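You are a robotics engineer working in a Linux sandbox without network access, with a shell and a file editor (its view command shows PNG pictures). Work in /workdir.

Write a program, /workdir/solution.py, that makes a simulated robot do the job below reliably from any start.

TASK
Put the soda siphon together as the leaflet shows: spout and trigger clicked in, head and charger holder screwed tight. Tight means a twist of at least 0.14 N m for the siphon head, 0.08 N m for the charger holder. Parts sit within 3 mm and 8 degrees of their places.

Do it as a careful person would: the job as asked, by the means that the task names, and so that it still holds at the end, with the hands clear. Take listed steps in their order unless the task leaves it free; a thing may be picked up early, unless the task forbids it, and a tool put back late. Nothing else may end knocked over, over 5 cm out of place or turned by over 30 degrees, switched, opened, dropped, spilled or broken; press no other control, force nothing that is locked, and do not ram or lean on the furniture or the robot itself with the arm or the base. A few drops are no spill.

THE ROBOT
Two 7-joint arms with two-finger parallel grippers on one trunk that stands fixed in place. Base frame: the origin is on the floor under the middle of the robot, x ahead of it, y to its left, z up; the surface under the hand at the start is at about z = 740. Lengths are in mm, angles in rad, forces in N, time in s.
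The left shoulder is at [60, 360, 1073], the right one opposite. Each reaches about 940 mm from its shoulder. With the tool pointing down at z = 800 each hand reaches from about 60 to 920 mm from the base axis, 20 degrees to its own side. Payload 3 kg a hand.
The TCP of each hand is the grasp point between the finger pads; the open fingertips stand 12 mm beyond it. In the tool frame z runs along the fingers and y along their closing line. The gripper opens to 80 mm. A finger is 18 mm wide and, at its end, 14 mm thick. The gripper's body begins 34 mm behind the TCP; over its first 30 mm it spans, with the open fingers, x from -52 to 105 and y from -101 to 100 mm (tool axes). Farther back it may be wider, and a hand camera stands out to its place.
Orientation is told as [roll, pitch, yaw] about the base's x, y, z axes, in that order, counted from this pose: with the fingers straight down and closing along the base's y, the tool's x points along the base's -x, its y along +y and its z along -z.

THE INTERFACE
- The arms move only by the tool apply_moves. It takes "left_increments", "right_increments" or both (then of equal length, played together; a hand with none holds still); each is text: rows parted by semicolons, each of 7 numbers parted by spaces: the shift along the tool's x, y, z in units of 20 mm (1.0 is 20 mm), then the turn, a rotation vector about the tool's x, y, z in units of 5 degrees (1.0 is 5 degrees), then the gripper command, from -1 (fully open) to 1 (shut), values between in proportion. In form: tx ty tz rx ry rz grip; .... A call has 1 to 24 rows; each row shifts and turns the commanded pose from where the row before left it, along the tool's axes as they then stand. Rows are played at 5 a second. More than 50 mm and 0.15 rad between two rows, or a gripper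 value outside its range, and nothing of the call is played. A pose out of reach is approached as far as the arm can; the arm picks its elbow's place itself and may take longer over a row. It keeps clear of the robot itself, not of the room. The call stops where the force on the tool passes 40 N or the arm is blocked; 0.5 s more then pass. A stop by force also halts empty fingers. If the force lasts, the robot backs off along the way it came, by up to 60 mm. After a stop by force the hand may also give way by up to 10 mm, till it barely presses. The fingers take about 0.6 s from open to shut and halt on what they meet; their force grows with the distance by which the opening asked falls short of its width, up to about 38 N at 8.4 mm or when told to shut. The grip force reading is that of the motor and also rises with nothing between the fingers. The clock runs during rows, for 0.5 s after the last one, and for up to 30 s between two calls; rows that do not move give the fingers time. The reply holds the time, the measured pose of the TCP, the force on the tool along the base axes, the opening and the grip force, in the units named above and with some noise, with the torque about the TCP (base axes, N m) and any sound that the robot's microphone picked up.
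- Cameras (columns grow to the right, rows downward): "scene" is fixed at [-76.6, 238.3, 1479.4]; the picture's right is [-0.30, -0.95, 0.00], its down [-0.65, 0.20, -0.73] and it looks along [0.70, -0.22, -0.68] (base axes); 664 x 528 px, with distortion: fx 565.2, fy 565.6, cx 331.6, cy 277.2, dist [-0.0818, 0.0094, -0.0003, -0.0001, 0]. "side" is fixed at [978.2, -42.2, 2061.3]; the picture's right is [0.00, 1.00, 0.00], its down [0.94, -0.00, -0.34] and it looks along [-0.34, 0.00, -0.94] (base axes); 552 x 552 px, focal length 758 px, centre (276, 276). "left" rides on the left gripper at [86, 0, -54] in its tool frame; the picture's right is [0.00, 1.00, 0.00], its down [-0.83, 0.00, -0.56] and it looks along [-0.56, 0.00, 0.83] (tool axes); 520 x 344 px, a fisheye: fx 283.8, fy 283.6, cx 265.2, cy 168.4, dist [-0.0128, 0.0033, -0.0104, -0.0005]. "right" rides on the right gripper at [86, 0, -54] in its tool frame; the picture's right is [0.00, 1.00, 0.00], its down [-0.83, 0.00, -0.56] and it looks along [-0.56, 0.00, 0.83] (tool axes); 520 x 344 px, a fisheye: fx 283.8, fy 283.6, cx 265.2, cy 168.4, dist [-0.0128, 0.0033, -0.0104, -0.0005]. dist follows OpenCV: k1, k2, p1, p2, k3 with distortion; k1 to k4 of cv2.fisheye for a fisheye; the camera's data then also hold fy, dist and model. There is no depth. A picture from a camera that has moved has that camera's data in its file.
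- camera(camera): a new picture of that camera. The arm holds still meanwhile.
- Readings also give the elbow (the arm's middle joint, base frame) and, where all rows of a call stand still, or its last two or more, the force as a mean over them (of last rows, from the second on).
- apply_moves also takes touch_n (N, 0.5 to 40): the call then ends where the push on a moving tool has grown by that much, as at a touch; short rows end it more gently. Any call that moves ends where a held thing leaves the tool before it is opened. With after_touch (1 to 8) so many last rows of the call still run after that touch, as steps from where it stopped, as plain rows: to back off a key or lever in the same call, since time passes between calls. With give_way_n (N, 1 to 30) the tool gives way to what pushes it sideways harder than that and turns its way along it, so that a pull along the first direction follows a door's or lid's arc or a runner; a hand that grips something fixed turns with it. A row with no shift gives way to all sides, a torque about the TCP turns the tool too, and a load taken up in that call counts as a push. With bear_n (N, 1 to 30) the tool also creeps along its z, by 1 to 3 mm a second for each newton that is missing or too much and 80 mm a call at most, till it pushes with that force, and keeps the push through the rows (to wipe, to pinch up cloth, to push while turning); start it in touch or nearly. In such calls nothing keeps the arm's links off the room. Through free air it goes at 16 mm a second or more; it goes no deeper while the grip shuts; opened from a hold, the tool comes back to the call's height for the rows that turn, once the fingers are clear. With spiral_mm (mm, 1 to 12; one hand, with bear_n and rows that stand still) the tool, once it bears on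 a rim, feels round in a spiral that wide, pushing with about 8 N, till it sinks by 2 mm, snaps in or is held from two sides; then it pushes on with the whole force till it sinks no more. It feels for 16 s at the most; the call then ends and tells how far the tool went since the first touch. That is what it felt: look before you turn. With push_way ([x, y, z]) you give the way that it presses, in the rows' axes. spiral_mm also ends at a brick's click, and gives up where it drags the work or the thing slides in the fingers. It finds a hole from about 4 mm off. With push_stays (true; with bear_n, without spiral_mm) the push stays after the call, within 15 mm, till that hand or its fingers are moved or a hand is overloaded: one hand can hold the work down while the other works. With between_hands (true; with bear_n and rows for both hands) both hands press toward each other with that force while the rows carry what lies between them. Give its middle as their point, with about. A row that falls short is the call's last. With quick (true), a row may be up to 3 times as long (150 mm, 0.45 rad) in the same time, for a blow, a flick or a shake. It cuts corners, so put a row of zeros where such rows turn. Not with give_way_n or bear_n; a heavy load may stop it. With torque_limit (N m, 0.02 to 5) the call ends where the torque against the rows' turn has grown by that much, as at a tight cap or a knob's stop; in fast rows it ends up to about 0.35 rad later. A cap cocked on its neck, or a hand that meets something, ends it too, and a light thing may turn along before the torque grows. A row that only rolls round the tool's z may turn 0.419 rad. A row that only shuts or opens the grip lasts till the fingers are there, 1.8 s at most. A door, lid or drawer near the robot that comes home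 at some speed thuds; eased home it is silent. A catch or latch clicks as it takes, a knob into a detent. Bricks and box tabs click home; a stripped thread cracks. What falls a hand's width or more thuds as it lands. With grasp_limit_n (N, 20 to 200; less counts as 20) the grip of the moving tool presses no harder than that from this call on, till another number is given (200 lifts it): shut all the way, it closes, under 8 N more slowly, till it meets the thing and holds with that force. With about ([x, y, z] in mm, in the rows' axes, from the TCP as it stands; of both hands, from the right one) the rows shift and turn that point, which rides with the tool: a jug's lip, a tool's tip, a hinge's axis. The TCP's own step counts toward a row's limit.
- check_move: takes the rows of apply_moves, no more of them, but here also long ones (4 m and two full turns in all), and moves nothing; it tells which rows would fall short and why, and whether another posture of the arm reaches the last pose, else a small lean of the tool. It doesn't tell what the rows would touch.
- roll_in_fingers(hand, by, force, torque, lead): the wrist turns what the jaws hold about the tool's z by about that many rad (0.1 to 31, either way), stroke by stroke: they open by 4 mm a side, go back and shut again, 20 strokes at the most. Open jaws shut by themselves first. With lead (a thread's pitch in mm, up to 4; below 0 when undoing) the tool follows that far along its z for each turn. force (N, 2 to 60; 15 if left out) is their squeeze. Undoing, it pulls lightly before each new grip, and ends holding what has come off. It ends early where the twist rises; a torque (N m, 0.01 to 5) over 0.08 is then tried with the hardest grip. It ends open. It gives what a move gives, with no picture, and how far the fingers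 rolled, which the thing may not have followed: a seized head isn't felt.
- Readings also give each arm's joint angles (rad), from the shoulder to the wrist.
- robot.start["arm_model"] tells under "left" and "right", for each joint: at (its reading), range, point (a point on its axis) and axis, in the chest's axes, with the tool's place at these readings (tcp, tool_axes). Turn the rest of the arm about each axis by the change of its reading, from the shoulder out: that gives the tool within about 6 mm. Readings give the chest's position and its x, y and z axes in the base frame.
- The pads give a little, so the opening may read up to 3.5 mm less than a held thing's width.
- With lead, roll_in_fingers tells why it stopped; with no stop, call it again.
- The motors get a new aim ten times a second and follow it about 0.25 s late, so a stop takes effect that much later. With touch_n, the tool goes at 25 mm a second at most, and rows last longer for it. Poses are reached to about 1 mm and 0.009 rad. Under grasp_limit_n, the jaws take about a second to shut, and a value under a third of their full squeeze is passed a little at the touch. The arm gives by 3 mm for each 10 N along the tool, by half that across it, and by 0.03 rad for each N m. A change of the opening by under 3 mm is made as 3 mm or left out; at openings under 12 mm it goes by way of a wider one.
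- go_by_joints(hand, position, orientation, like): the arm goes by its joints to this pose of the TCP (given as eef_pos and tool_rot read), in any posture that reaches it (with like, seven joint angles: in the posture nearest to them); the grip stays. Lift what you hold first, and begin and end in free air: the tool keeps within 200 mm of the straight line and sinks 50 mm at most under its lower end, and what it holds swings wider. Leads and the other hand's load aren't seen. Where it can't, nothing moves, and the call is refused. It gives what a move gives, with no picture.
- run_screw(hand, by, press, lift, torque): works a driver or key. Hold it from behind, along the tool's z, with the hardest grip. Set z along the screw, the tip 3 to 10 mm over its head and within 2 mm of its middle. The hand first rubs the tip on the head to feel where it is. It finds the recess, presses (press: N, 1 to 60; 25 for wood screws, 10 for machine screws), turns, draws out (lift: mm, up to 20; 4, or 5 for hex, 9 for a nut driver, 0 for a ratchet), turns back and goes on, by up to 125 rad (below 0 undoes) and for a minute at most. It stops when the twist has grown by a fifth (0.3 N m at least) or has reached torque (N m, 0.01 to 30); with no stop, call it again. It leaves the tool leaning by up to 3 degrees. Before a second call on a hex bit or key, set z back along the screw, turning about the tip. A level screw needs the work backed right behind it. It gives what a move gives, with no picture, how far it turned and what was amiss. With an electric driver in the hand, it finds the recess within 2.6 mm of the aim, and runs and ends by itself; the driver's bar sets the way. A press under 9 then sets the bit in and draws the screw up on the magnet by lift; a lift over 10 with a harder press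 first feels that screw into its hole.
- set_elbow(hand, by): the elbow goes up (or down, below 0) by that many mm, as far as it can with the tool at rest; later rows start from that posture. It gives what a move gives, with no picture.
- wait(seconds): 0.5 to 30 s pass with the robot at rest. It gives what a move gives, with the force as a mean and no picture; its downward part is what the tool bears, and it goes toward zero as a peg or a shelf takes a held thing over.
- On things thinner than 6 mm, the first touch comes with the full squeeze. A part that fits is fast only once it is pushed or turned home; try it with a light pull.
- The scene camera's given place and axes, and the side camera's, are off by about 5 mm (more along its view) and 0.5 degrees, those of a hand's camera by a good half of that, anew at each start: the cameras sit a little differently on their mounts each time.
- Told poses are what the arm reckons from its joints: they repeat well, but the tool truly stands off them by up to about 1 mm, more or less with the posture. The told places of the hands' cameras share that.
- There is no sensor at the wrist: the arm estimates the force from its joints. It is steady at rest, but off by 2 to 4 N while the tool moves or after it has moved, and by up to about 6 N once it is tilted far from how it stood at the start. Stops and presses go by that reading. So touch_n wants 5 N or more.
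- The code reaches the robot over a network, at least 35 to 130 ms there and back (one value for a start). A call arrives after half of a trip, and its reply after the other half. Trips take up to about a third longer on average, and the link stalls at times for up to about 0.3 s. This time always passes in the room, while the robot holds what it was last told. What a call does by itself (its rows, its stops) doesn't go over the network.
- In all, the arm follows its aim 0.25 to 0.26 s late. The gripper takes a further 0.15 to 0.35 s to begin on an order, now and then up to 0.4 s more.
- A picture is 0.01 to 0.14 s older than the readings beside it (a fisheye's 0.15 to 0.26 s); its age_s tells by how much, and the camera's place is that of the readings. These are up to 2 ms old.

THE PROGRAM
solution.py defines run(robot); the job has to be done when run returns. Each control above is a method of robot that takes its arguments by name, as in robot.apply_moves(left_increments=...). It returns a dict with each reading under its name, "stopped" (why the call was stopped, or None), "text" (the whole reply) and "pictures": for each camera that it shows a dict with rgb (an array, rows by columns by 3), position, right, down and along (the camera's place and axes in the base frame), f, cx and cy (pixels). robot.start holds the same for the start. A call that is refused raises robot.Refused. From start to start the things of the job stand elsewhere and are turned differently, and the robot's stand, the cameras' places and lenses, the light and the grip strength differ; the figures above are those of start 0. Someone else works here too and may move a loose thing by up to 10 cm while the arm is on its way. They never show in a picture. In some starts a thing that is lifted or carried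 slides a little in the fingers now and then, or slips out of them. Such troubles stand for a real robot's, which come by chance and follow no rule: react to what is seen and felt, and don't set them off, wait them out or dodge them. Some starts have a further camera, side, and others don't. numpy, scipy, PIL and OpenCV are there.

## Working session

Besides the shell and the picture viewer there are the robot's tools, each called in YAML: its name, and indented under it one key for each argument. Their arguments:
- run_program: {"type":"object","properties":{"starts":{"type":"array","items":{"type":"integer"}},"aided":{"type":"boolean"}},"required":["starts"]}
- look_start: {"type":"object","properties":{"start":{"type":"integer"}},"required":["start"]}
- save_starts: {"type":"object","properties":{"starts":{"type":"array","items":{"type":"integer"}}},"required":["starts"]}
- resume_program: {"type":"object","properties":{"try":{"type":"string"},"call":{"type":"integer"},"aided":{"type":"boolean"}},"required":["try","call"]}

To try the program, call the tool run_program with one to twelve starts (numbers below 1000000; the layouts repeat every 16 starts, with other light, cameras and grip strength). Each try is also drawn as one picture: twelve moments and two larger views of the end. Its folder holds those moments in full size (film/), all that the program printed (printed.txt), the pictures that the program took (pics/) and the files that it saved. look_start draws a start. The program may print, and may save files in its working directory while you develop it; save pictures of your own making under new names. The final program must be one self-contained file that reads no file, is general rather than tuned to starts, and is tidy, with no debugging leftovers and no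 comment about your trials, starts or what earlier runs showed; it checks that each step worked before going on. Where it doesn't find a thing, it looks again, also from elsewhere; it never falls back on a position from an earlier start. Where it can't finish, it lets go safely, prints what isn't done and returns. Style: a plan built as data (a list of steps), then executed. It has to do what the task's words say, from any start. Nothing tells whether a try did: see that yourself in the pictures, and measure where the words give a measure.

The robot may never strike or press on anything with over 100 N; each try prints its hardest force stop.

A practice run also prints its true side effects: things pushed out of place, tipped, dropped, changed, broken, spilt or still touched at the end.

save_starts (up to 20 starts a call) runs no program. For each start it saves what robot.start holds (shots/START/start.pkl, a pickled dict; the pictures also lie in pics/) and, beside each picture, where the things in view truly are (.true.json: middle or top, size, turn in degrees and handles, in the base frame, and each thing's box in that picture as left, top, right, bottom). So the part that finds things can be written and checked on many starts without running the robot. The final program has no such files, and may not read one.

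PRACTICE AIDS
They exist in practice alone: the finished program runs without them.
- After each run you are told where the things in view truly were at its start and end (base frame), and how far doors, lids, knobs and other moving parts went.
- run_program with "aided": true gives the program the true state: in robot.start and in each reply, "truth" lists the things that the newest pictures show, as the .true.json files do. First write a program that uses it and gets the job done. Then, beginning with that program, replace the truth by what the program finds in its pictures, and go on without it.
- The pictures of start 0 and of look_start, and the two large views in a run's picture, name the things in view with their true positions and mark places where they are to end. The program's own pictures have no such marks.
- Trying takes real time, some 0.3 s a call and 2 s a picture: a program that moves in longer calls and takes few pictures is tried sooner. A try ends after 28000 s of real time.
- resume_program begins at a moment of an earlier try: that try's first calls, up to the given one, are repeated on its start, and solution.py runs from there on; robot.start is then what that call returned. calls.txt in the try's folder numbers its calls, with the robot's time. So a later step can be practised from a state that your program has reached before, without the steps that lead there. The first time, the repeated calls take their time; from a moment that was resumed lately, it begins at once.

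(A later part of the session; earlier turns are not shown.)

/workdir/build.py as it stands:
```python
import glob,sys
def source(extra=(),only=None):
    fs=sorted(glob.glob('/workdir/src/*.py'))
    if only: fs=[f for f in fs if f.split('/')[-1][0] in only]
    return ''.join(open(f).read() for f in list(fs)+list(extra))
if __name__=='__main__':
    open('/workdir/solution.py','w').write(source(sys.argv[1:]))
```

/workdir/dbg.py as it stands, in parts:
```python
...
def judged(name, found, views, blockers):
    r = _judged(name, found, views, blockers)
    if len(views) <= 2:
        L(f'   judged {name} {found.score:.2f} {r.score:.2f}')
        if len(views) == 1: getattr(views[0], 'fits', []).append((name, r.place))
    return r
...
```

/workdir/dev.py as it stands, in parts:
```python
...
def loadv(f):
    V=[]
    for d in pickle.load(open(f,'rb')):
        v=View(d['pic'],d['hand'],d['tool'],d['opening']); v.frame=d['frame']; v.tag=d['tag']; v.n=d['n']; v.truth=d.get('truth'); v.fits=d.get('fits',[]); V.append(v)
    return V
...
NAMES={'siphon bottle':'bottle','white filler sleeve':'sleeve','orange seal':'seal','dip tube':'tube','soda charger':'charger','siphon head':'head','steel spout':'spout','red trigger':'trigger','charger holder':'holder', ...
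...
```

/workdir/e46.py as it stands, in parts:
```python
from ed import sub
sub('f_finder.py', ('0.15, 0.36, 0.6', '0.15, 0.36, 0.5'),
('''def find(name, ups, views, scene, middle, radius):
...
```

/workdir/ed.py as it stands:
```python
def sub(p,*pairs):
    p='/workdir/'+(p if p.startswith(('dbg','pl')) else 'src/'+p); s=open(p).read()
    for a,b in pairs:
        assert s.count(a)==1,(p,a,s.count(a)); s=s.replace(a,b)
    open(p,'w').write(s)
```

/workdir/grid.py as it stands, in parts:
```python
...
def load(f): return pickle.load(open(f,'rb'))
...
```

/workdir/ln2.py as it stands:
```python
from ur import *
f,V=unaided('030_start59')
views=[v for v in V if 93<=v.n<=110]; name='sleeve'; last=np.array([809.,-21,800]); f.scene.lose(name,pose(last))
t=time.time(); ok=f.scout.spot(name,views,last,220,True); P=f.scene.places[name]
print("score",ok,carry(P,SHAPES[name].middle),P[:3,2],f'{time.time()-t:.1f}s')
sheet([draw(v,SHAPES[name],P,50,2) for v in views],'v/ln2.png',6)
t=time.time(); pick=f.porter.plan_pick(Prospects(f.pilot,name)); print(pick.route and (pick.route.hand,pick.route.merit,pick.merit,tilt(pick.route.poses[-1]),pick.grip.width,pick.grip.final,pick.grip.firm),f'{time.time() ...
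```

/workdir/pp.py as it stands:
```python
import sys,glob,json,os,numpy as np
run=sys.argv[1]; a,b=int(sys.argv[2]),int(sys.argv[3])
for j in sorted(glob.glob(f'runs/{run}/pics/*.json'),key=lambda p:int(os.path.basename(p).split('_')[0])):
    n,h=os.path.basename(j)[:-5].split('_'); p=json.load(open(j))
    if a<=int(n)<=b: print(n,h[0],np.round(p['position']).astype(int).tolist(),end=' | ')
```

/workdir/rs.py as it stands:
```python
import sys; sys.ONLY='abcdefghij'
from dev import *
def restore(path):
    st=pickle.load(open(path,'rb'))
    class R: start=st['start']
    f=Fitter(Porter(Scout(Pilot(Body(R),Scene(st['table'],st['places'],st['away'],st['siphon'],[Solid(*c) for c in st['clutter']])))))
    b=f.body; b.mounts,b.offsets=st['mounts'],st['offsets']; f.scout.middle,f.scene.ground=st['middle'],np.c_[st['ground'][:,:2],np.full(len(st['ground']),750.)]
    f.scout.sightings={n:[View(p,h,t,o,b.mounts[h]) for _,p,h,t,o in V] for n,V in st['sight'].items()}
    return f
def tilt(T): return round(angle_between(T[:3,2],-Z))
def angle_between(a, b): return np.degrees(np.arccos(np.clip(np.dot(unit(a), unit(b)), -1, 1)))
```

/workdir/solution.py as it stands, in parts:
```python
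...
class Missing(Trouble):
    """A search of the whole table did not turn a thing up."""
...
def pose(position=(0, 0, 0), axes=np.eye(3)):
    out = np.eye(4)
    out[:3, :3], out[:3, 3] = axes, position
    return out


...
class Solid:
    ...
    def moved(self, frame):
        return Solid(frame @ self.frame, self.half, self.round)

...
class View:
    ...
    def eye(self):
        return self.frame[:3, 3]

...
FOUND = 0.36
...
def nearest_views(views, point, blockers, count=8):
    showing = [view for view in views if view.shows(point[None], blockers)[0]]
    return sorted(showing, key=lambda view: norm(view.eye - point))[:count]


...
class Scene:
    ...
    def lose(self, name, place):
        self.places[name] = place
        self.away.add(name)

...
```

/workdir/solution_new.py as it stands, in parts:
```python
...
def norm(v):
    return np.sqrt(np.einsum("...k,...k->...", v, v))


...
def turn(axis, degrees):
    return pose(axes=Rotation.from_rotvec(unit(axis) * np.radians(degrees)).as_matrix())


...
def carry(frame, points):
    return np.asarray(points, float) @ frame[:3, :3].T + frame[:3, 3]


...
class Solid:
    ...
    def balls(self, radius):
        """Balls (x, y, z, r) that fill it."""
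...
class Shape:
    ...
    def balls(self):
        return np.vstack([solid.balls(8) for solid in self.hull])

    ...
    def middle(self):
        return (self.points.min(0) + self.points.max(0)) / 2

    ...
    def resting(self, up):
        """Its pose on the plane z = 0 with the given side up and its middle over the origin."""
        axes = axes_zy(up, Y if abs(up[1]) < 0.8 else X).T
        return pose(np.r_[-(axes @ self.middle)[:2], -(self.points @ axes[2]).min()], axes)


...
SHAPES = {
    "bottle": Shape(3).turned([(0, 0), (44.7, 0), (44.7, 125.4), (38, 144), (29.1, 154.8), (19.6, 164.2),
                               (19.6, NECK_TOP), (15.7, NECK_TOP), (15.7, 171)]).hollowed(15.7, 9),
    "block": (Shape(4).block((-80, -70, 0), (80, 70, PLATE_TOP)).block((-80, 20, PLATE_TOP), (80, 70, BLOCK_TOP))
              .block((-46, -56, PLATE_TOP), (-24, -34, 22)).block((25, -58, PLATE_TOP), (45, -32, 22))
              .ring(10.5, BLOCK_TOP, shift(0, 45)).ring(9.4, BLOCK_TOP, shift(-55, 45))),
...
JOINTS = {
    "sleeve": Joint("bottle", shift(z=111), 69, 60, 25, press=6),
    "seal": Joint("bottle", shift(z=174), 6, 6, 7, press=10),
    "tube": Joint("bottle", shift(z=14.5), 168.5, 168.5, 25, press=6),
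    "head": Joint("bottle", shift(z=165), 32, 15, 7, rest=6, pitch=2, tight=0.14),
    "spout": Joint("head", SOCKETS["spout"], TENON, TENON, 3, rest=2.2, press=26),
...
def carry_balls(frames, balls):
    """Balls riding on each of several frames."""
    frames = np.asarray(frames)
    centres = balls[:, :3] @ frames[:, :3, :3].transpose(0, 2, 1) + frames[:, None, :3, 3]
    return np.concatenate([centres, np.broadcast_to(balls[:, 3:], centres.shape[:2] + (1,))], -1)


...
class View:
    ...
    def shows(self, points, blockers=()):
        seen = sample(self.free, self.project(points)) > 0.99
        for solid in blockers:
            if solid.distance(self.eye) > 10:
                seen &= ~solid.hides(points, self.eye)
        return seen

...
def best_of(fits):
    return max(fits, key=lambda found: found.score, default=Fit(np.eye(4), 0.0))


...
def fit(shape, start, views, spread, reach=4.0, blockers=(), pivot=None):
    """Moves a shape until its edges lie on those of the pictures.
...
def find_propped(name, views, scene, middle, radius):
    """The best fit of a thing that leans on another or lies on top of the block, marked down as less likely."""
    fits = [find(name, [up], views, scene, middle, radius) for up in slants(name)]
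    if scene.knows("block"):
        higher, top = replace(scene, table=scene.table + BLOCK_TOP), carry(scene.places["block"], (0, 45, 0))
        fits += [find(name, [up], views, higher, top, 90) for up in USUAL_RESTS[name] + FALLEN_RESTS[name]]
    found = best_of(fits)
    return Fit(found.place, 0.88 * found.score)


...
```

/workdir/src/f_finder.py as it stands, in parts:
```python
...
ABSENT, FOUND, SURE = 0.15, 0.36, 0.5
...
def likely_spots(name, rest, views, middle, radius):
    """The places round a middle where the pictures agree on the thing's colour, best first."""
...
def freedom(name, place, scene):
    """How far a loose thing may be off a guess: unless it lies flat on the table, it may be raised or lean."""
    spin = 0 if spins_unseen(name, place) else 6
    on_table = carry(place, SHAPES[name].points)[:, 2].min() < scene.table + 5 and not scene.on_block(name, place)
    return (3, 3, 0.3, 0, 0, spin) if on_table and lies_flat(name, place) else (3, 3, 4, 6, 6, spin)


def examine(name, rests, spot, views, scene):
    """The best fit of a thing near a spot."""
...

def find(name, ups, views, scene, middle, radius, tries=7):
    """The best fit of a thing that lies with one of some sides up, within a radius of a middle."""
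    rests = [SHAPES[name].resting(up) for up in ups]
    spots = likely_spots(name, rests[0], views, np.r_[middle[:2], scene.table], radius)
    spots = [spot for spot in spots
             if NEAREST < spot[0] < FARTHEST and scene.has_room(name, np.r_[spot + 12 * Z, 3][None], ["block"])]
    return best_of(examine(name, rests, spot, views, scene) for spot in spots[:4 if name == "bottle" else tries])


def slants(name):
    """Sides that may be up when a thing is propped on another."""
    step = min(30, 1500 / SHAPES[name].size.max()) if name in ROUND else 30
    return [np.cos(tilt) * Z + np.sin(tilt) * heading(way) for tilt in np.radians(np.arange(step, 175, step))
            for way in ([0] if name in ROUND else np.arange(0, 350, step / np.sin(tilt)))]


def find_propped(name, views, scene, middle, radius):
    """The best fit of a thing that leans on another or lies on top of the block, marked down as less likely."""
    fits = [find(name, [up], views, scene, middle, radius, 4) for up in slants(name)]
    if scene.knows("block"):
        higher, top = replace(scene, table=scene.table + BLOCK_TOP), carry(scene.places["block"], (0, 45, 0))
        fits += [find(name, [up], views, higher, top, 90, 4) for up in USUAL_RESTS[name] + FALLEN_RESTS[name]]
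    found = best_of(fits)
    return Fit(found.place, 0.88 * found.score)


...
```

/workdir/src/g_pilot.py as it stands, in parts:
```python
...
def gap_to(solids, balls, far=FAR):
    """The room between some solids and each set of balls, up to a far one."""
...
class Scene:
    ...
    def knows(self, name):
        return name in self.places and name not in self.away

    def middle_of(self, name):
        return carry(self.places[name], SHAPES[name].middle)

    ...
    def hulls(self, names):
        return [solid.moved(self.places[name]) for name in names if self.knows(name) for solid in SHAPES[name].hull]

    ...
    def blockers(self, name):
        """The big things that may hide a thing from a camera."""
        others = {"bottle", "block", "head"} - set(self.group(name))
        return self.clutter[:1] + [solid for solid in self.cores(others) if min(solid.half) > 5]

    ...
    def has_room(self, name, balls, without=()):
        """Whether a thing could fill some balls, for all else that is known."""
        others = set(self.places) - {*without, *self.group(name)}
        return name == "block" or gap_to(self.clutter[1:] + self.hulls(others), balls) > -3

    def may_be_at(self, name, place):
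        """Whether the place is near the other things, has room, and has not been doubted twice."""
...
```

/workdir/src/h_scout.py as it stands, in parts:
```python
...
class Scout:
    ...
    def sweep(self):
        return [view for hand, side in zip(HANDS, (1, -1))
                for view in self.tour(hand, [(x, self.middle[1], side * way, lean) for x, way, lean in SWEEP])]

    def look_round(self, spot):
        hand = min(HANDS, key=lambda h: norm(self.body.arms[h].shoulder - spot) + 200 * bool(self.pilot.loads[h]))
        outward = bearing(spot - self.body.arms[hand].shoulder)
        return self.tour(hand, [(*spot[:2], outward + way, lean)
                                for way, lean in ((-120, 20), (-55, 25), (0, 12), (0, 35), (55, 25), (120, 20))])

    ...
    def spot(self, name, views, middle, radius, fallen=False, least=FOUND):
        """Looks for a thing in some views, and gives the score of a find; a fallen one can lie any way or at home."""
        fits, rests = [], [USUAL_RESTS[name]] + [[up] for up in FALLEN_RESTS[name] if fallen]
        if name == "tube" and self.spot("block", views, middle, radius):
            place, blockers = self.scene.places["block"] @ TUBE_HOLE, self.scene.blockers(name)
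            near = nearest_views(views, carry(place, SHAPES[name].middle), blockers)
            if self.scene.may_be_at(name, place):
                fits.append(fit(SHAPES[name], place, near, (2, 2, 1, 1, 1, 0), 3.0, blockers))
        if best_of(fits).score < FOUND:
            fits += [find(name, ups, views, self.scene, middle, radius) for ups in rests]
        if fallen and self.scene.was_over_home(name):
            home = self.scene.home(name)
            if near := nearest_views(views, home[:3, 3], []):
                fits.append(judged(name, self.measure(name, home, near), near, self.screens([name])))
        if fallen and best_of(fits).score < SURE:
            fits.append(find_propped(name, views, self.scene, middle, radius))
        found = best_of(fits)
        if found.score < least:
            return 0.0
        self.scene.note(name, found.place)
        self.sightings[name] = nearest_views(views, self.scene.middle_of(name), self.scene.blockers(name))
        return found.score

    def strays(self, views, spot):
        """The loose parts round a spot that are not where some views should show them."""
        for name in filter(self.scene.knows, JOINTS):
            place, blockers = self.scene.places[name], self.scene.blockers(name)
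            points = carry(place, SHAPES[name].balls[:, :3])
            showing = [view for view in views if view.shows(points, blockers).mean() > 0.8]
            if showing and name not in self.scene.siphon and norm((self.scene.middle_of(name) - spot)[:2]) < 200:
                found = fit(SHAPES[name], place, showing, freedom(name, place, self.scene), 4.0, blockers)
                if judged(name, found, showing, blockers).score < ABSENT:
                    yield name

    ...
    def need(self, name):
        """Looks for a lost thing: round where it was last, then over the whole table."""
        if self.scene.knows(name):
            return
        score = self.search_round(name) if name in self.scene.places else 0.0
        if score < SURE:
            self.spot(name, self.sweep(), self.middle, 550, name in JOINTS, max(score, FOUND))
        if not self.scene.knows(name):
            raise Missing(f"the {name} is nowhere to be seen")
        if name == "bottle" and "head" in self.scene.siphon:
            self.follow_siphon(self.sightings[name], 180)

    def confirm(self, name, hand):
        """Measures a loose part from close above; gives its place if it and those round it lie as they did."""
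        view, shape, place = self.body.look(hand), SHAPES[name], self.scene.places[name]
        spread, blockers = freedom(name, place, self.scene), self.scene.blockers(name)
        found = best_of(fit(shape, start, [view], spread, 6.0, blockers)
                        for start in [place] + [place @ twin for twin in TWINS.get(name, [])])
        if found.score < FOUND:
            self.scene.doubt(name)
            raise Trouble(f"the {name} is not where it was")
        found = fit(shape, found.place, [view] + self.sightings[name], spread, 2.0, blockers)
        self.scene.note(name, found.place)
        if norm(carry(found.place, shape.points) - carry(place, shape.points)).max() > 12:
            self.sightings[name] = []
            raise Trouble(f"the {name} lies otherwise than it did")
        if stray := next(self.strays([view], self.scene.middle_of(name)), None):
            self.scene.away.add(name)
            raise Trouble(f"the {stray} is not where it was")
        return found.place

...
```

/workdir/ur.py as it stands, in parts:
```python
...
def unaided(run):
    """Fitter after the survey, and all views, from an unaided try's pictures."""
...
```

View /workdir/v/t31.png

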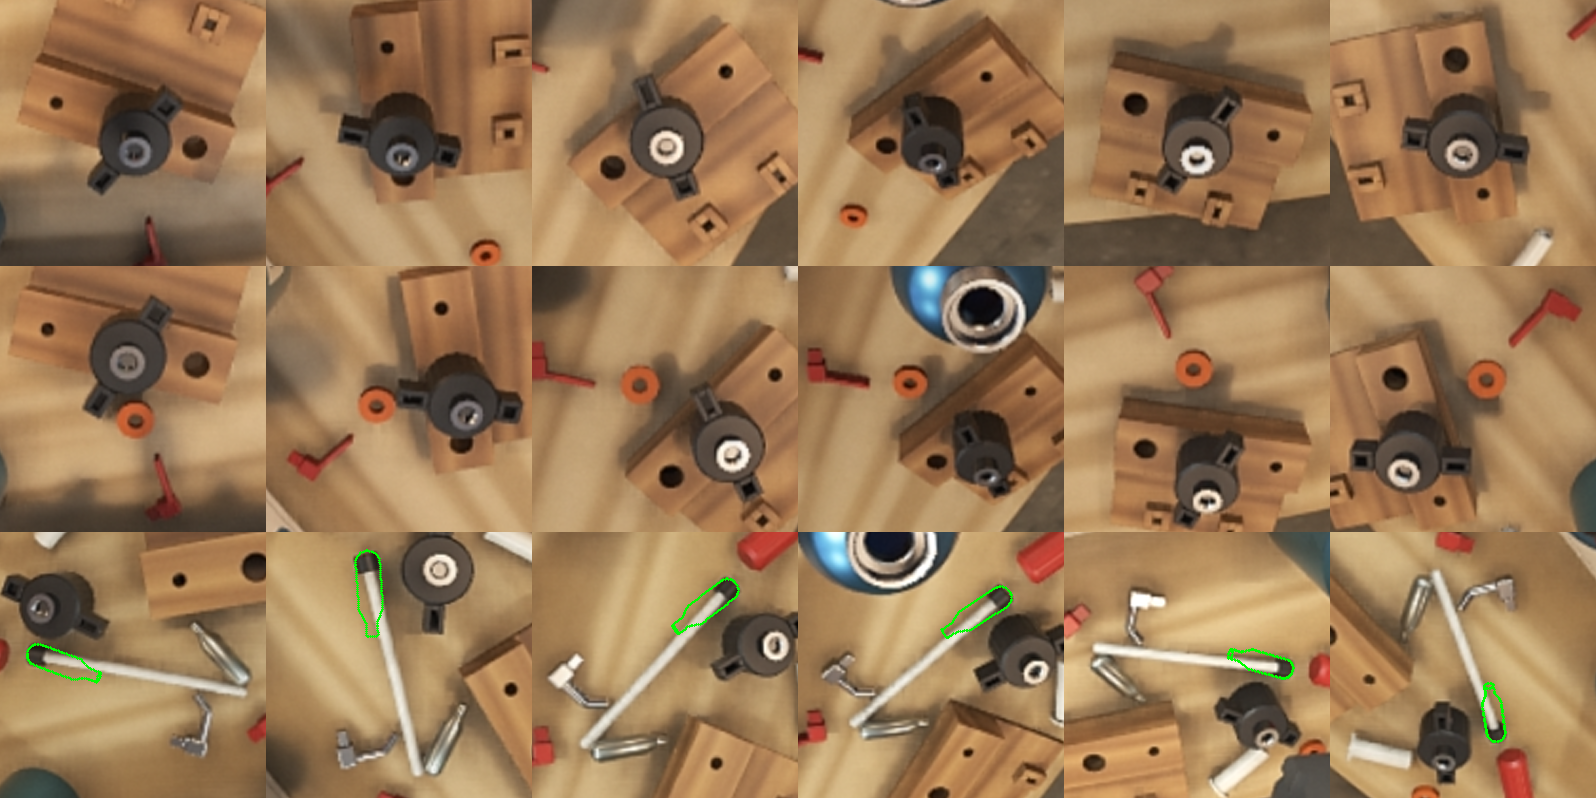

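```bash
cd /workdir && n=$(grep -n "T block \[679" runs/031_start19/log.txt | head -1 | cut -d: -f1); sed -n "$((n-32)),$((n+1))p" runs/031_start19/log.txt | cut -c1-190; cat > nb3.py <<'EOF'
from rs import *
def scores(f,views,spot):
    out={}
    for name in ('block',*JOINTS):
        sc=f.scene
        if not sc.knows(name): continue
        place,b=sc.places[name],sc.blockers(name); pts=carry(place,SHAPES[name].balls[:,:3]); sh=[v for v in views if v.shows(pts,b).mean()>0.8]
        if sh: out[name]=(len(sh),round(norm((sc.middle_of(name)-spot)[:2])),round(float(judged(name,fit(SHAPES[name],place,sh,freedom(name,place,sc),4.0,b),sh,b).score),2))
    return out
V=loadv('runs/031_start19/data.pkl'); W=loadv('runs/031_start17/data.pkl')
print(scores(restore('runs/031_start19/state768.pkl'),V[171:177],np.array([667,-53,0])))
print(scores(restore('runs/031_start19/state929.pkl'),V[208:214],np.array([667,-120,0])))
k=next(i for i,v in enumerate(V) if v.n>220); print(scores(restore('runs/031_start19/state220.pkl'),V[k:k+6],np.array([667,-120,0])))
print(scores(restore('runs/031_start17/state309.pkl'),W[77:83],np.array([600,-100,0])))
EOF
python3 nb3.py
```

```text
595 t1246 go1  r [ 637.6  -14.  1088.7] [  0.2  14.2 -94.7] F [-2.9, -0.2, -2.4] Mz 0.01 op 79.8 ff 0.0 q7 2.0 
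597 look r view 136
598 t1249 go1  r [ 536.1  -34.7 1088.2] [  0.    9.  -29.8] F [-1.3, 0.0, 0.9] Mz -0.02 op 79.8 ff 0.1 q7 1.02 
600 look r view 137
601 t1253 go1  r [ 608.3 -100.2 1088.7] [ 0.1 21.9 25.2] F [-0.1, 0.1, 0.5] Mz 0.09 op 79.8 ff 0.1 q7 0.01 
603 look r view 138
604 t1257 go1  r [ 457.4 -172.1 1087.3] [-0.1 -0.8 25.4] F [-1.5, -0.9, 0.8] Mz -0.01 op 79.8 ff 0.0 q7 -0.01 
606 look r view 139
607 t1260 go1  r [ 612.8 -197.6 1087.6] [ 0.1  9.2 80.3] F [-1.5, 0.5, -0.8] Mz -0.06 op 79.8 ff 0.0 q7 -1.03 
609 look r view 140
610 t1264 go1  r [ 693.  -131.8 1088.9] [  0.1  14.2 145.4] F [-0.8, -0.7, 0.4] Mz -0.09 op 79.8 ff 0.0 q7 -2.04 
612 look r view 141
> spot trigger 220 True
   = spot 0.65 mid [641.5  -6.1 756.6] [623.3 -14.8 756.1] z[0.71, -0.7, 0.06] yaw-39.8 cpu4
> plan_pick
>> any_pick trigger
   = any_pick trigger left tilt 3 merit -4.6 w12.0 firm False at [-5.7 42.7 27. ] cpu5
   = plan_pick trigger left tilt 3 merit -4.6 -inf w12.0 final False firm False cpu5
> take trigger
613 t1278 go1  r [ 299.3 -519.5 1253.5] [ 0.2  0.  -0.2] F [0.0, -1.0, -0.8] Mz -0.08 op 79.8 ff 0.0 q7 -0.57 
614 t1281 go1  l [ 673.4   -7.4 1088.8] [ -1.9  -1.8 176.1] F [1.1, 1.2, 1.0] Mz 0.24 op 32.0 ff 0.1 q7 -2.66 
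615 t1284 ap11  l [674.3  -5.2 836.6] [ -2.  -2. 176.] F [0.5, -1.2, -0.1] Mz 0.21 op 25.0 ff 0.0 q7 -2.65 
>> confirm trigger left
617 look l view 142
   judged spout 0.45 0.45
   judged trigger 0.55 0.55
   = confirm [622.9 -14.4 755.4] z[0.7, -0.71, 0.04] yaw-46.3 cpu0
618 t1288 ap5 touch=10 l [673.   -4.8 788.2] [ -2.2  -2.6 175.5] F [0.1, -2.4, 1.2] Mz 0.42 op 25.0 ff 0.1 q7 -2.65 
619 t1290 ap7 touch=7 l [671.9  -4.5 769.9] [ -2.  -3. 175.] F [-0.2, -2.5, 0.0] Mz 0.43 op 25.0 ff 0.1 q7 -2.68 
620 t1291 ap1 grasp=200 l [672.3  -4.3 769.6] [ -2.3  -3.1 175.1] F [-0.2, -1.2, 1.6] Mz 0.26 op 3.8 ff 37.5 q7 -2.67 
     T spout [594.0, 20.0, 751.0] 135.0 90 [740.0, 761.0]
     T trigger [640.0, 11.0, 757.0] 112.0 93 [748.0, 766.0]
     T block [679.0, -12.0, 760.0] 158.0 0 [740.0, 780.0]
621 t1293 ap5  l [671.9  -4.2 815.5] [ -2.3  -3.2 175. ] F [-0.9, -1.6, -1.1] Mz 0.36 op 3.8 ff 38.2 q7 -2.67 
{'block': (6, 3, 0.14), 'sleeve': (6, 153, 0.72), 'seal': (6, 183, 0.81), 'tube': (3, 253, 0.82), 'spout': (2, 292, 0.6), 'trigger': (6, 133, 0.62), 'charger': (6, 218, 0.67), 'holder': (2, 377, 0.78)}
{'block': (6, 70, 0.16), 'sleeve': (6, 180, 0.74), 'tube': (3, 266, 0.81), 'spout': (4, 298, 0.63), 'trigger': (6, 66, 0.68), 'charger': (6, 234, 0.68), 'holder': (2, 384, 0.77)}
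{'block': (6, 70, 0.53), 'seal': (6, 194, 0.82), 'tube': (3, 266, 0.81), 'head': (2, 304, 0.75), 'spout': (6, 152, 0.67), 'trigger': (6, 56, 0.69), 'charger': (6, 70, 0.28), 'holder': (2, 394, 0.82)}
{'block': (6, 120, 0.61), 'sleeve': (6, 171, 0.72), 'seal': (3, 234, 0.83), 'tube': (6, 71, 0.29), 'head': (5, 135, 0.76), 'spout': (6, 53, 0.63), 'trigger': (6, 84, 0.67), 'charger': (6, 69, 0.04), 'holder': (4, 219, 0.84)}
```

```bash
cd /workdir && python3 - <<'EOF'
s=open('src/h_scout.py').read()
a=s.index('    def strays('); b=s.index('        if not self.scene.knows(name):\n            raise Missing(f"the {name} is nowhere')
s=s[:a]+'''    def strays(self, views, least):
        """The loose things that some views should show, but that score under the least where they were."""
        for name in filter(self.scene.knows, ["block", *JOINTS]):
            place, blockers = self.scene.places[name], self.scene.blockers(name)
            points = carry(place, SHAPES[name].balls[:, :3])
            showing = [view for view in nearest_views(views, points.mean(0), blockers)
                       if view.shows(points, blockers).mean() > 0.8]
            if showing and name not in self.scene.siphon:
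                found = fit(SHAPES[name], place, showing, freedom(name, place, self.scene), 4.0, blockers)
                if judged(name, found, showing, blockers).score < least:
                    yield name

    def search(self, name, views, middle, radius, least=FOUND):
        """Looks for a lost thing in some views, after any others that they show to have been moved."""
        strays = [stray for stray in self.strays(views, FOUND) if stray != name]
        self.scene.away.update(stray for stray in strays if stray in JOINTS)
        for stray in strays:
            self.spot(stray, views, self.scene.middle_of(stray), 220, stray in JOINTS)
        return self.spot(name, views, middle, radius, name in JOINTS, least)

    def need(self, name):
        """Looks for a lost thing: round where it was last, then over the whole table."""
        if self.scene.knows(name):
            return
        last = self.scene.middle_of(name) if name in self.scene.places else None
        score = 0.0 if last is None else self.search(name, self.look_round(last), last, 220)
        if score < SURE:
            self.search(name, self.sweep(), self.middle, 550, max(score, FOUND))
'''+s[b:]
s=s.replace("next(self.strays([view], self.scene.middle_of(name)), None)","next(self.strays([view], ABSENT), None)")
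open('src/h_scout.py','w').write(s)
EOF
python3 build.py && python3 undef.py solution.py; cp solution_030.py solution.py
cat > nb4.py <<'EOF'
from rs import *
def test(run,state,views,name,last):
    f=restore(f'runs/{run}/state{state}.pkl'); sc=f.scene; last=np.array(last,float); sc.lose(name,pose(last)); before={n:sc.middle_of(n) for n in sc.places}
    t=time.time(); r=f.scout.search(name,views,last,220)
    print(name,round(r,2),sc.middle_of(name),sc.places[name][:3,2],f'{time.time()-t:.0f}s','away',sc.away,{n:sc.middle_of(n).round().tolist() for n in before if n!=name and norm(before[n]-sc.middle_of(n))>0},flush=True)
V=loadv('runs/031_start19/data.pkl'); W=loadv('runs/031_start17/data.pkl')
test('031_start19',768,V[171:177],'head',(667,-53,820))
test('031_start19',929,V[208:214],'seal',(667,-120,800))
k=next(i for i,v in enumerate(V) if v.n>220); test('031_start19',220,V[k:k+6],'sleeve',(690,-120,800))
test('031_start17',309,W[77:83],'charger',(650,-130,800))
EOF
cat > nb5.py <<'EOF'
from rs import *
import os,re
count=0
for run in sorted(glob.glob('runs/02[479]_start*')):
    if not os.path.exists(run+'/data.pkl'): continue
    V=loadv(run+'/data.pkl')
    for st in sorted(glob.glob(run+'/state*.pkl'),key=lambda p:int(re.findall(r'state(\d+)',p)[0])):
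        n=int(re.findall(r'state(\d+)',st)[0]); nxt=[v for v in V if v.n>n][:1]
        if not nxt or nxt[0].eye[2]>960 or nxt[0].n>n+12: continue
        v=nxt[0]; f=restore(st); count+=1
        for s in f.scout.strays([v],ABSENT):
            tr=[t['centre'] for t in v.truth or [] if NAMES.get(t['name'])==s]
            print(run[5:],v.n,s,'believed',f.scene.middle_of(s).round(),'true',tr,'dist',round(norm(v.eye-f.scene.middle_of(s))),flush=True)
print(count)
EOF
export OMP_NUM_THREADS=1 OPENBLAS_NUM_THREADS=1; (timeout 400 python3 nb5.py > nb5.txt 2>&1 &); timeout 400 python3 nb4.py; sleep 5; cat nb5.txt
```

```text
undefined {}
unused []
attrs set()
long []
head 0.66 [666.32 -53.46 808.26] [-0.  0.  1.] 220s away set() {'block': [678.0, -12.0, 760.0]}
seal 0.82 [ 660.79 -121.3   744.66] [0. 0. 1.] 7s away {'head'} {'block': [678.0, -12.0, 760.0]}
sleeve 0.47 [ 655.69 -174.75  753.09] [-0.82 -0.57  0.08] 22s away set() {'charger': [697.0, -198.0, 749.0]}
charger 0.47 [ 605.58 -107.37  756.78] [-0.38  0.85 -0.36] 51s away set() {'block': [641.0, 13.0, 759.0], 'tube': [530.0, -96.0, 747.0]}
024_start38 263 head believed [558. -10. 768.] true [[532.0, -57.0, 768.0]] dist 149
027_start33 261 holder believed [378. -50. 755.] true [[336.0, 0.0, 755.0]] dist 166
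027_start33 512 holder believed [378. -50. 755.] true [[336.0, 0.0, 755.0]] dist 147
027_start33 607 holder believed [378. -50. 755.] true [[336.0, 0.0, 755.0]] dist 168
027_start39 290 trigger believed [561. -65. 747.] true [[572.0, -64.0, 747.0]] dist 139
027_start41 551 holder believed [337. 106. 755.] true [[422.0, 71.0, 755.0]] dist 157
027_start46 561 charger believed [695. 435. 772.] true [[724.0, 453.0, 749.0]] dist 161
029_start48 397 trigger believed [495.  44. 748.] true [[562.0, 46.0, 747.0]] dist 230
029_start48 455 trigger believed [495.  44. 748.] true [[562.0, 46.0, 747.0]] dist 168
170
```

```bash
cd /workdir && cat > nb6.py <<'EOF'
from rs import *
W=loadv('runs/031_start17/data.pkl'); views=W[77:83]; f=restore('runs/031_start17/state309.pkl'); sc=f.scene; name='charger'; last=np.array([650,-130,800.]); sc.lose(name,pose(last))
sc.away.add('tube'); print(f.scout.spot('tube',views,sc.middle_of('tube'),220,True),sc.middle_of('tube'),sc.places['tube'][:3,2])
rests=[SHAPES[name].resting(X)]
spots=likely_spots(name,rests[0],views,np.r_[last[:2],sc.table],220)
for s in spots[:10]:
    room=sc.has_room(name,np.r_[s+12*Z,3][None],['block']); r=examine(name,rests,s,views,sc)
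    print(s,room,round(r.score,2),carry(r.place,SHAPES[name].middle),r.place[:3,2])
best=best_of(fit(SHAPES[name],pose((600,-94,sc.table))@turn(Z,a)@rests[0],views,(3,3,0.3,0,0,6),4.0,sc.blockers(name)) for a in range(0,360,10))
print(best.score,carry(best.place,SHAPES[name].middle),best.place[:3,2],sc.may_be_at(name,best.place),{n:round(float(gap_to(sc.hulls([n]),carry_balls([best.place],SHAPES[name].balls))[0]),1) for n in sc.places},judged(name,best,views,sc.blockers(name)).score)
EOF
python3 nb6.py
```

```text
0.8512134596533734 [529.97 -95.71 747.4 ] [-0.93  0.37  0.03]
[466.   -70.   740.17] False 0.0 [-0.02  0.   32.29] [0. 0. 1.]
[534.   -98.   740.17] True 0.0 [-0.02  0.   32.29] [0. 0. 1.]
[ 570.   -234.    740.17] True 0.0 [-0.02  0.   32.29] [0. 0. 1.]
[534.    46.   740.17] True 0.0 [-0.02  0.   32.29] [0. 0. 1.]
[ 550.   -158.    740.17] True 0.16 [ 533.82 -142.63  749.  ] [0.98 0.21 0.  ]
[ 730.   -234.    740.17] True 0.0 [-0.02  0.   32.29] [0. 0. 1.]
[ 602.   -234.    740.17] True 0.0 [-0.02  0.   32.29] [0. 0. 1.]
[698.   -74.   740.17] True 0.0 [-0.02  0.   32.29] [0. 0. 1.]
[ 614.   -114.    740.17] True 0.67 [600.48 -95.02 749.31] [ 0.52 -0.86  0.  ]
[ 870.   -238.    740.17] True 0.0 [-0.02  0.   32.29] [0. 0. 1.]
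0.668209546153268 [600.49 -95.   749.21] [ 0.52 -0.86  0.  ] True {'bottle': 25.0, 'block': 10.8, 'tube': -0.9, 'head': 25.0, 'holder': 25.0, 'sleeve': 25.0, 'seal': 25.0, 'trigger': 25.0, 'spout': 23.0, 'charger': 25.0} 0.668209546153268
```

```bash
cd /workdir && cat > e48.py <<'EOF'
from ed import sub
sub('f_finder.py',
('''def find(name, ups, views, scene, middle, radius, tries=7):
    """The best fit of a thing that lies with one of some sides up, within a radius of a middle."""''',
'''def find(name, ups, views, scene, middle, radius, tries=4):
    """The best fit of a thing with one of some sides up, at a few likely spots within a radius of a middle."""'''),
('''spots[:4 if name == "bottle" else tries])''', '''spots[:tries])'''),
('''middle, radius, 4) for up in slants(name)]''', '''middle, radius) for up in slants(name)]'''),
('''higher, top, 90, 4) for up''', '''higher, top, 90) for up'''))
sub('h_scout.py',
('''find(name, ups, views, self.scene, middle, radius) for ups in rests]''', '''find(name, ups, views, self.scene, middle, radius, 12 if fallen else 7) for ups in rests]'''))
EOF
python3 e48.py && python3 build.py && python3 undef.py solution.py; cp solution.py solution_new.py; cp solution_030.py solution.py; sed -i "/^test('031_start19',768/d" nb4.py; export OMP_NUM_THREADS=1 OPENBLAS_NUM_THREADS=1; (python3 ln2.py > ln2.txt 2>&1 &); python3 nb4.py; cat > sv2.py <<'EOF'
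from ur import *
for s in (61,63):
    f,V=unaided(f'030_start{s}'); print(s,{n:f.scene.middle_of(n).round().astype(int).tolist() for n in f.scene.places})
    T={}
    for j in glob.glob(f'shots/{s%16}/pics/*.true.json')+glob.glob(f'shots/{s%16}/*.true.json'):
        d=json.load(open(j))
        for t in (d if isinstance(d,list) else d.get('things',[])):
            if t['name'] in NAMES: T[NAMES[t['name']]]=t['centre']
    print('   off',{n:round(float(norm(f.scene.middle_of(n)-T[n])),1) for n in T})
EOF
python3 sv2.py; cat ln2.txt
```

```text
undefined {}
unused []
attrs set()
long []
seal 0.82 [ 660.79 -121.3   744.66] [0. 0. 1.] 10s away {'head'} {'block': [678.0, -12.0, 760.0]}
sleeve 0.47 [ 655.69 -174.75  753.09] [-0.82 -0.57  0.08] 40s away set() {'charger': [697.0, -198.0, 749.0]}
charger 0.67 [600.48 -95.03 749.31] [ 0.52 -0.86  0.  ] 35s away set() {'block': [641.0, 13.0, 759.0], 'tube': [530.0, -96.0, 747.0]}
61 {'bottle': [584, -45, 830], 'block': [740, -5, 760], 'tube': [686, -51, 839], 'head': [380, 14, 768], 'holder': [584, 48, 755], 'sleeve': [877, -107, 772], 'seal': [785, -126, 745], 'trigger': [437, -140, 747], 'spout': [863, 53, 746], 'charger': [475, -67, 773]}
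   off {'bottle': 1.2, 'sleeve': 1.7, 'seal': 1.0, 'tube': 1.2, 'charger': 1.0, 'head': 1.0, 'spout': 1.5, 'trigger': 1.2, 'holder': 0.7, 'block': 0.7}
63 {'bottle': [457, -22, 830], 'block': [779, 43, 760], 'tube': [725, -4, 840], 'head': [331, 33, 769], 'holder': [510, 104, 755], 'sleeve': [851, -97, 773], 'seal': [634, -95, 745], 'trigger': [637, 23, 748], 'spout': [610, 119, 746], 'charger': [713, -114, 773]}
   off {'bottle': 0.9, 'sleeve': 2.0, 'seal': 1.3, 'tube': 1.2, 'charger': 1.0, 'head': 1.7, 'spout': 0.2, 'trigger': 1.5, 'holder': 1.3, 'block': 0.8}
score 0.561541565910964 [790.14 -21.74 770.56] [-0.6  -0.04  0.8 ] 29.1s
('left', np.float64(-3.049191659756418), np.float64(-6.137299585789284), 7, 30, True, True) 2.1s
```

```bash
cd /workdir && rm -rf src_032 && cp -r src src_032 && python3 build.py && python3 undef.py solution.py && cp solution.py solution_032.py && md5sum solution.py && grep -c "pickle\|open(" solution.py
```

```text
undefined {}
unused []
attrs set()
long []
81cfde1f815910b92b86f5d0dcafc332  solution.py
0
```

run_program:
  starts: [66,67,68,69,70]
  aided: false

```text
start 66: the program ran to its end; ended at 1070 s after 675 calls; force stops 0; side effects: none; picture: runs/032_start66/film.png
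truly, at the start (base frame, mm): siphon bottle middle [449.0, -78.0, 830.0], turned -7.0 degrees; white filler sleeve middle [573.0, 82.0, 771.0], turned 54.0 degrees; orange seal middle [565.0, -111.0, 744.0], turned -15.0 degrees; dip tube middle [690.0, 28.0, 839.0], turned 178.0 degrees; soda charger middle [632.0, -47.0, 772.0], turned 53.0 degrees; siphon head middle [562.0, -11.0, 768.0], turned 169.0 degrees; steel spout middle [867.0, -62.0, 746.0], turned -136.0 degrees; red trigger middle [668.0, 121.0, 755.0], turned 153.0 degrees; charger holder middle [478.0, 57.0, 755.0], turned -70.0 degrees; leaflet middle [699.0, -271.0, 873.0], turned 177.0 degrees; leaflet middle [550.0, -491.0, 873.0], turned 0.0 degrees; drying block middle [747.0, 71.0, 760.0], turned 178.0 degrees
truly, at the end (base frame, mm): siphon bottle middle [455.0, -84.0, 830.0], turned -74.0 degrees; white filler sleeve middle [454.0, -84.0, 882.0], turned 31.0 degrees; orange seal middle [454.0, -85.0, 918.0], turned -74.0 degrees; dip tube middle [455.0, -85.0, 846.0], turned -142.0 degrees; soda charger middle [455.0, -85.0, 983.0], turned -14.0 degrees; siphon head middle [453.0, -85.0, 933.0], turned 113.0 degrees; steel spout middle [503.0, -64.0, 950.0], turned 112.0 degrees; red trigger middle [405.0, -105.0, 954.0], turned 112.0 degrees; charger holder middle [455.0, -84.0, 986.0], turned -66.0 degrees
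Trying to put the seal into the neck: the seal is not where it was
The head is tight: 0.20 N m after 1131 degrees.
The holder is tight: 0.36 N m after 1108 degrees.
The siphon is put together.

start 67: the program ran to its end; ended at 1437 s after 831 calls; force stops 0; side effects: none; picture: runs/032_start67/film.png
truly, at the start (base frame, mm): siphon bottle middle [502.0, -147.0, 830.0], turned -169.0 degrees; white filler sleeve middle [628.0, -214.0, 771.0], turned -174.0 degrees; orange seal middle [851.0, -56.0, 744.0], turned -63.0 degrees; dip tube middle [608.0, -86.0, 839.0], turned 176.0 degrees; soda charger middle [693.0, -185.0, 772.0], turned -114.0 degrees; siphon head middle [364.0, -129.0, 768.0], turned 18.0 degrees; steel spout middle [589.0, 10.0, 752.0], turned 172.0 degrees; red trigger middle [628.0, -160.0, 747.0], turned -95.0 degrees; charger holder middle [281.0, -49.0, 755.0], turned 65.0 degrees; leaflet middle [697.0, -348.0, 873.0], turned 180.0 degrees; leaflet middle [500.0, -591.0, 873.0], turned 0.0 degrees; drying block middle [666.0, -45.0, 760.0], turned 176.0 degrees
truly, at the end (base frame, mm): siphon bottle middle [499.0, -153.0, 830.0], turned 123.0 degrees; white filler sleeve middle [500.0, -152.0, 882.0], turned 152.0 degrees; orange seal middle [500.0, -152.0, 918.0], turned 32.0 degrees; dip tube middle [500.0, -153.0, 846.0], turned -136.0 degrees; soda charger middle [500.0, -153.0, 983.0], turned 96.0 degrees; siphon head middle [500.0, -151.0, 933.0], turned -24.0 degrees; steel spout middle [478.0, -201.0, 950.0], turned -24.0 degrees; red trigger middle [521.0, -103.0, 954.0], turned -22.0 degrees; charger holder middle [499.0, -153.0, 986.0], turned 121.0 degrees
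The head is tight: 0.26 N m after 1119 degrees.
Trying to click the spout in: the left hand missed the spout
Trying to click the spout in: the spout slipped out of the left hand
Trying to click the spout in: the left hand missed the spout
Trying to click the spout in: the spout leaves no room for the right hand
The holder is tight: 0.39 N m after 1107 degrees.
The siphon is put together.

start 68: the program ran to its end; ended at 1121 s after 703 calls; force stops 0; side effects: none; picture: runs/032_start68/film.png
truly, at the start (base frame, mm): siphon bottle middle [413.0, -42.0, 830.0], turned -35.0 degrees; white filler sleeve middle [516.0, 91.0, 771.0], turned 86.0 degrees; orange seal middle [299.0, 49.0, 744.0], turned 80.0 degrees; dip tube middle [609.0, 35.0, 839.0], turned 178.0 degrees; soda charger middle [815.0, 106.0, 772.0], turned 34.0 degrees; siphon head middle [406.0, 98.0, 768.0], turned 180.0 degrees; steel spout middle [571.0, 134.0, 746.0], turned 84.0 degrees; red trigger middle [654.0, -41.0, 747.0], turned 61.0 degrees; charger holder middle [252.0, 120.0, 755.0], turned 22.0 degrees; leaflet middle [716.0, -207.0, 873.0], turned -177.0 degrees; drying block middle [666.0, 78.0, 760.0], turned 178.0 degrees; leaflet middle [500.0, -441.0, 873.0], turned 0.0 degrees
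truly, at the end (base frame, mm): siphon bottle middle [418.0, -47.0, 830.0], turned -90.0 degrees; white filler sleeve middle [419.0, -47.0, 882.0], turned 74.0 degrees; orange seal middle [419.0, -47.0, 918.0], turned 93.0 degrees; dip tube middle [418.0, -45.0, 846.0], turned 34.0 degrees; soda charger middle [418.0, -47.0, 983.0], turned -18.0 degrees; siphon head middle [416.0, -48.0, 933.0], turned 125.0 degrees; steel spout middle [461.0, -17.0, 950.0], turned 125.0 degrees; red trigger middle [374.0, -78.0, 954.0], turned 125.0 degrees; charger holder middle [418.0, -47.0, 986.0], turned -48.0 degrees
Trying to put the dip tube through the seal: the tube sits 0.3 mm high, 3.1 mm aside and 1 degrees askew
Trying to put the dip tube through the seal: the right hand missed the tube
The head is tight: 0.32 N m after 1107 degrees.
Trying to click the trigger in: the trigger slipped out of the left hand
The holder is tight: 0.40 N m after 1107 degrees.
The siphon is put together.

start 69: the program ran to its end; ended at 1088 s after 664 calls; force stops 0; side effects: none; picture: runs/032_start69/film.png
truly, at the start (base frame, mm): siphon bottle middle [514.0, -101.0, 830.0], turned -1.0 degrees; white filler sleeve middle [825.0, -94.0, 771.0], turned -126.0 degrees; orange seal middle [639.0, -197.0, 744.0], turned -31.0 degrees; dip tube middle [633.0, -113.0, 839.0], turned -172.0 degrees; soda charger middle [729.0, -174.0, 772.0], turned -154.0 degrees; siphon head middle [398.0, -156.0, 768.0], turned -103.0 degrees; steel spout middle [771.0, 30.0, 746.0], turned 126.0 degrees; red trigger middle [456.0, -8.0, 747.0], turned 176.0 degrees; charger holder middle [275.0, -101.0, 755.0], turned 177.0 degrees; leaflet middle [695.0, -352.0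, 873.0], turned -177.0 degrees; drying block middle [681.0, -61.0, 760.0], turned -172.0 degrees; leaflet middle [500.0, -591.0, 873.0], turned 0.0 degrees
truly, at the end (base frame, mm): siphon bottle middle [504.0, -119.0, 830.0], turned -68.0 degrees; white filler sleeve middle [504.0, -119.0, 882.0], turned -124.0 degrees; orange seal middle [504.0, -119.0, 918.0], turned 113.0 degrees; dip tube middle [505.0, -119.0, 846.0], turned -158.0 degrees; soda charger middle [504.0, -119.0, 983.0], turned 76.0 degrees; siphon head middle [505.0, -117.0, 933.0], turned -23.0 degrees; steel spout middle [484.0, -167.0, 950.0], turned -23.0 degrees; red trigger middle [525.0, -69.0, 954.0], turned -22.0 degrees; charger holder middle [504.0, -119.0, 986.0], turned 98.0 degrees
The head is tight: 0.41 N m after 1119 degrees.
Trying to set the holder over the charger: the holder lies otherwise than it did
The holder is tight: 0.43 N m after 1113 degrees.
The siphon is put together.

start 70: the program ran to its end; ended at 1396 s after 852 calls; force stops 1, the hardest at 40 N; side effects: none; picture: runs/032_start70/film.png
truly, at the start (base frame, mm): siphon bottle middle [375.0, 58.0, 830.0], turned -76.0 degrees; white filler sleeve middle [648.0, -42.0, 771.0], turned -98.0 degrees; orange seal middle [466.0, -31.0, 744.0], turned -130.0 degrees; dip tube middle [701.0, 24.0, 839.0], turned 179.0 degrees; soda charger middle [627.0, 130.0, 772.0], turned -124.0 degrees; siphon head middle [559.0, -10.0, 768.0], turned 137.0 degrees; steel spout middle [810.0, -101.0, 746.0], turned -17.0 degrees; red trigger middle [654.0, -110.0, 747.0], turned -119.0 degrees; charger holder middle [599.0, 73.0, 755.0], turned -177.0 degrees; leaflet middle [730.0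, -262.0, 873.0], turned 178.0 degrees; leaflet middle [550.0, -491.0, 873.0], turned 0.0 degrees
truly, at the end (base frame, mm): siphon bottle middle [376.0, 52.0, 830.0], turned -135.0 degrees; white filler sleeve middle [376.0, 51.0, 882.0], turned -127.0 degrees; orange seal middle [376.0, 51.0, 918.0], turned -115.0 degrees; dip tube middle [375.0, 52.0, 846.0], turned 152.0 degrees; soda charger middle [377.0, 51.0, 983.0], turned 177.0 degrees; siphon head middle [374.0, 51.0, 933.0], turned 122.0 degrees; steel spout middle [420.0, 79.0, 950.0], turned 123.0 degrees; red trigger middle [330.0, 23.0, 954.0], turned 122.0 degrees; charger holder middle [376.0, 52.0, 986.0], turned 79.0 degrees
The head is tight: 0.21 N m after 1107 degrees.
The holder is tight: 0.42 N m after 1107 degrees.
The siphon is put together.
```

```bash
cd /workdir; grep -vE "^[0-9]+ [0-9.]+ s (apply_moves|wait|camera|go_by_joints)$" runs/032_start70/calls.txt | head; ls runs/032_start70/film; python3 pp.py 032_start70 80 1200
```

```text
00_0s.png
01_37s.png
02_75s.png
03_148s.png
04_207s.png
05_287s.png
06_472s.png
07_687s.png
08_891s.png
09_1041s.png
10_1216s.png
11_1396s.png
086 l [564, -65, 930] | 104 l [312, -3, 1063] | 106 r [569, -135, 987] | 111 l [315, -3, 1042] | 113 r [569, -135, 987] | 121 l [316, -1, 1044] | 123 r [569, -135, 987] | 133 r [381, -31, 876] | 150 r [354, -25, 1013] | 152 l [638, 129, 980] | 155 r [354, -23, 995] | 157 l [638, 129, 980] | 164 r [354, -25, 1042] | 166 l [638, 129, 980] | 175 l [656, 104, 1051] | 192 l [296, 103, 1182] | 194 r [506, -72, 990] | 198 l [296, 102, 1167] | 200 r [506, -72, 990] | 211 l [292, 104, 1047] | 213 r [506, -72, 990] | 222 r [768, -1, 878] | 241 r [633, 120, 1162] | 245 r [464, 52, 1155] | 248 r [560, -69, 1171] | 251 r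 [392, -167, 1141] | 254 r [618, -211, 1156] | 257 r [760, -99, 1162] | 263 l [278, 57, 1174] | 266 l [278, 57, 1140] | 269 l [517, 137, 1140] | 272 l [703, 209, 1160] | 275 l [558, 337, 1140] | 278 l [495, 220, 1150] | 282 l [664, 58, 1156] | 285 l [354, -117, 1156] | 288 l [566, -50, 1156] | 293 r [280, 59, 1174] | 296 r [281, 58, 1140] | 300 r [519, -22, 1139] | 303 r [676, -108, 1160] | 306 r [562, -221, 1141] | 309 r [497, -104, 1151] | 312 r [667, 58, 1156] | 315 r [566, 163, 1156] | 321 l [660, -12, 859] | 338 r [722, 59, 1162] | 341 r [546, 12, 1155] | 344 r [615, -124, 1172] | 347 r [447, -196, 1140] | 351 r [666, -269, 1155] | 354 r [821, -174, 1162] | 359 l [618, 57, 890] | 374 l [374, 143, 1043] | 376 r [640, -14, 1004] | 380 l [373, 145, 1010] | 382 r [640, -14, 1004] | 390 l [373, 144, 1048] | 392 r [640, -14, 1004] | 401 l [372, 142, 1040] | 413 l [438, 0, 1040] | 424 l [438, 0, 1038] | 435 l [438, 1, 1038] | 449 l [438, -1, 1035] | 460 l [440, 1, 1034] | 473 l [439, 0, 1032] | 494 l [412, 128, 1033] | 496 r [611, -84, 978] | 504 r [652, -132, 874] | 515 r [516, -131, 1166] | 517 l [460, 88, 1288] | 532 l [429, 157, 1052] | 534 r [628, -56, 1023] | 537 l [433, 155, 1039] | 539 r [628, -57, 1023] | 551 l [432, 152, 1040] | 554 r [628, -56, 1023] | 566 l [433, 151, 1040] | 568 r [628, -57, 1023] | 580 l [436, 150, 1040] | 582 r [628, -56, 1023] | 598 l [423, 152, 1080] | 600 r [628, -56, 1023] | 608 l [599, -106, 867] | 619 l [564, 88, 1171] | 621 r [401, -90, 1255] | 635 r [318, -50, 1053] | 637 l [552, 134, 1012] | 640 r [317, -48, 1037] | 642 l [551, 134, 1012] | 654 r [318, -48, 1034] | 656 l [551, 134, 1012] | 668 r [318, -49, 1034] | 671 l [551, 134, 1012] | 684 r [318, -49, 1034] | 686 l [551, 134, 1012] | 698 r [318, -49, 1033] | 700 l [551, 134, 1012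] | 713 r [320, -49, 1036] | 715 l [551, 134, 1012] | 727 r [320, -52, 1071] | 729 l [551, 134, 1012] | 737 l [539, 130, 911] | 752 l [298, 97, 1090] | 754 r [487, -141, 1020] | 757 l [300, 96, 1075] | 759 r [487, -141, 1020] | 767 l [304, 95, 1116] | 769 r [487, -141, 1020] | 777 l [708, 77, 878] | 788 l [555, 68, 1186] | 791 r [463, -199, 1247] | 807 r [401, -30, 1155] | 809 l [638, 125, 1086] | 811 r [401, -30, 1155] | 813 l [638, 125, 1086] | 819 r [401, -31, 1082] | 821 l [638, 124, 1086] | 831 r [401, -30, 1123] | 833 l [638, 124, 1086] | 843 l [392, 138, 1113] | 854 l [440, -2, 1110] | 865 l [440, -1, 1109] | 880 l [443, 0, 1109] | 902 l [448, 9, 1107] | 904 r [434, -164, 1012] | 
```

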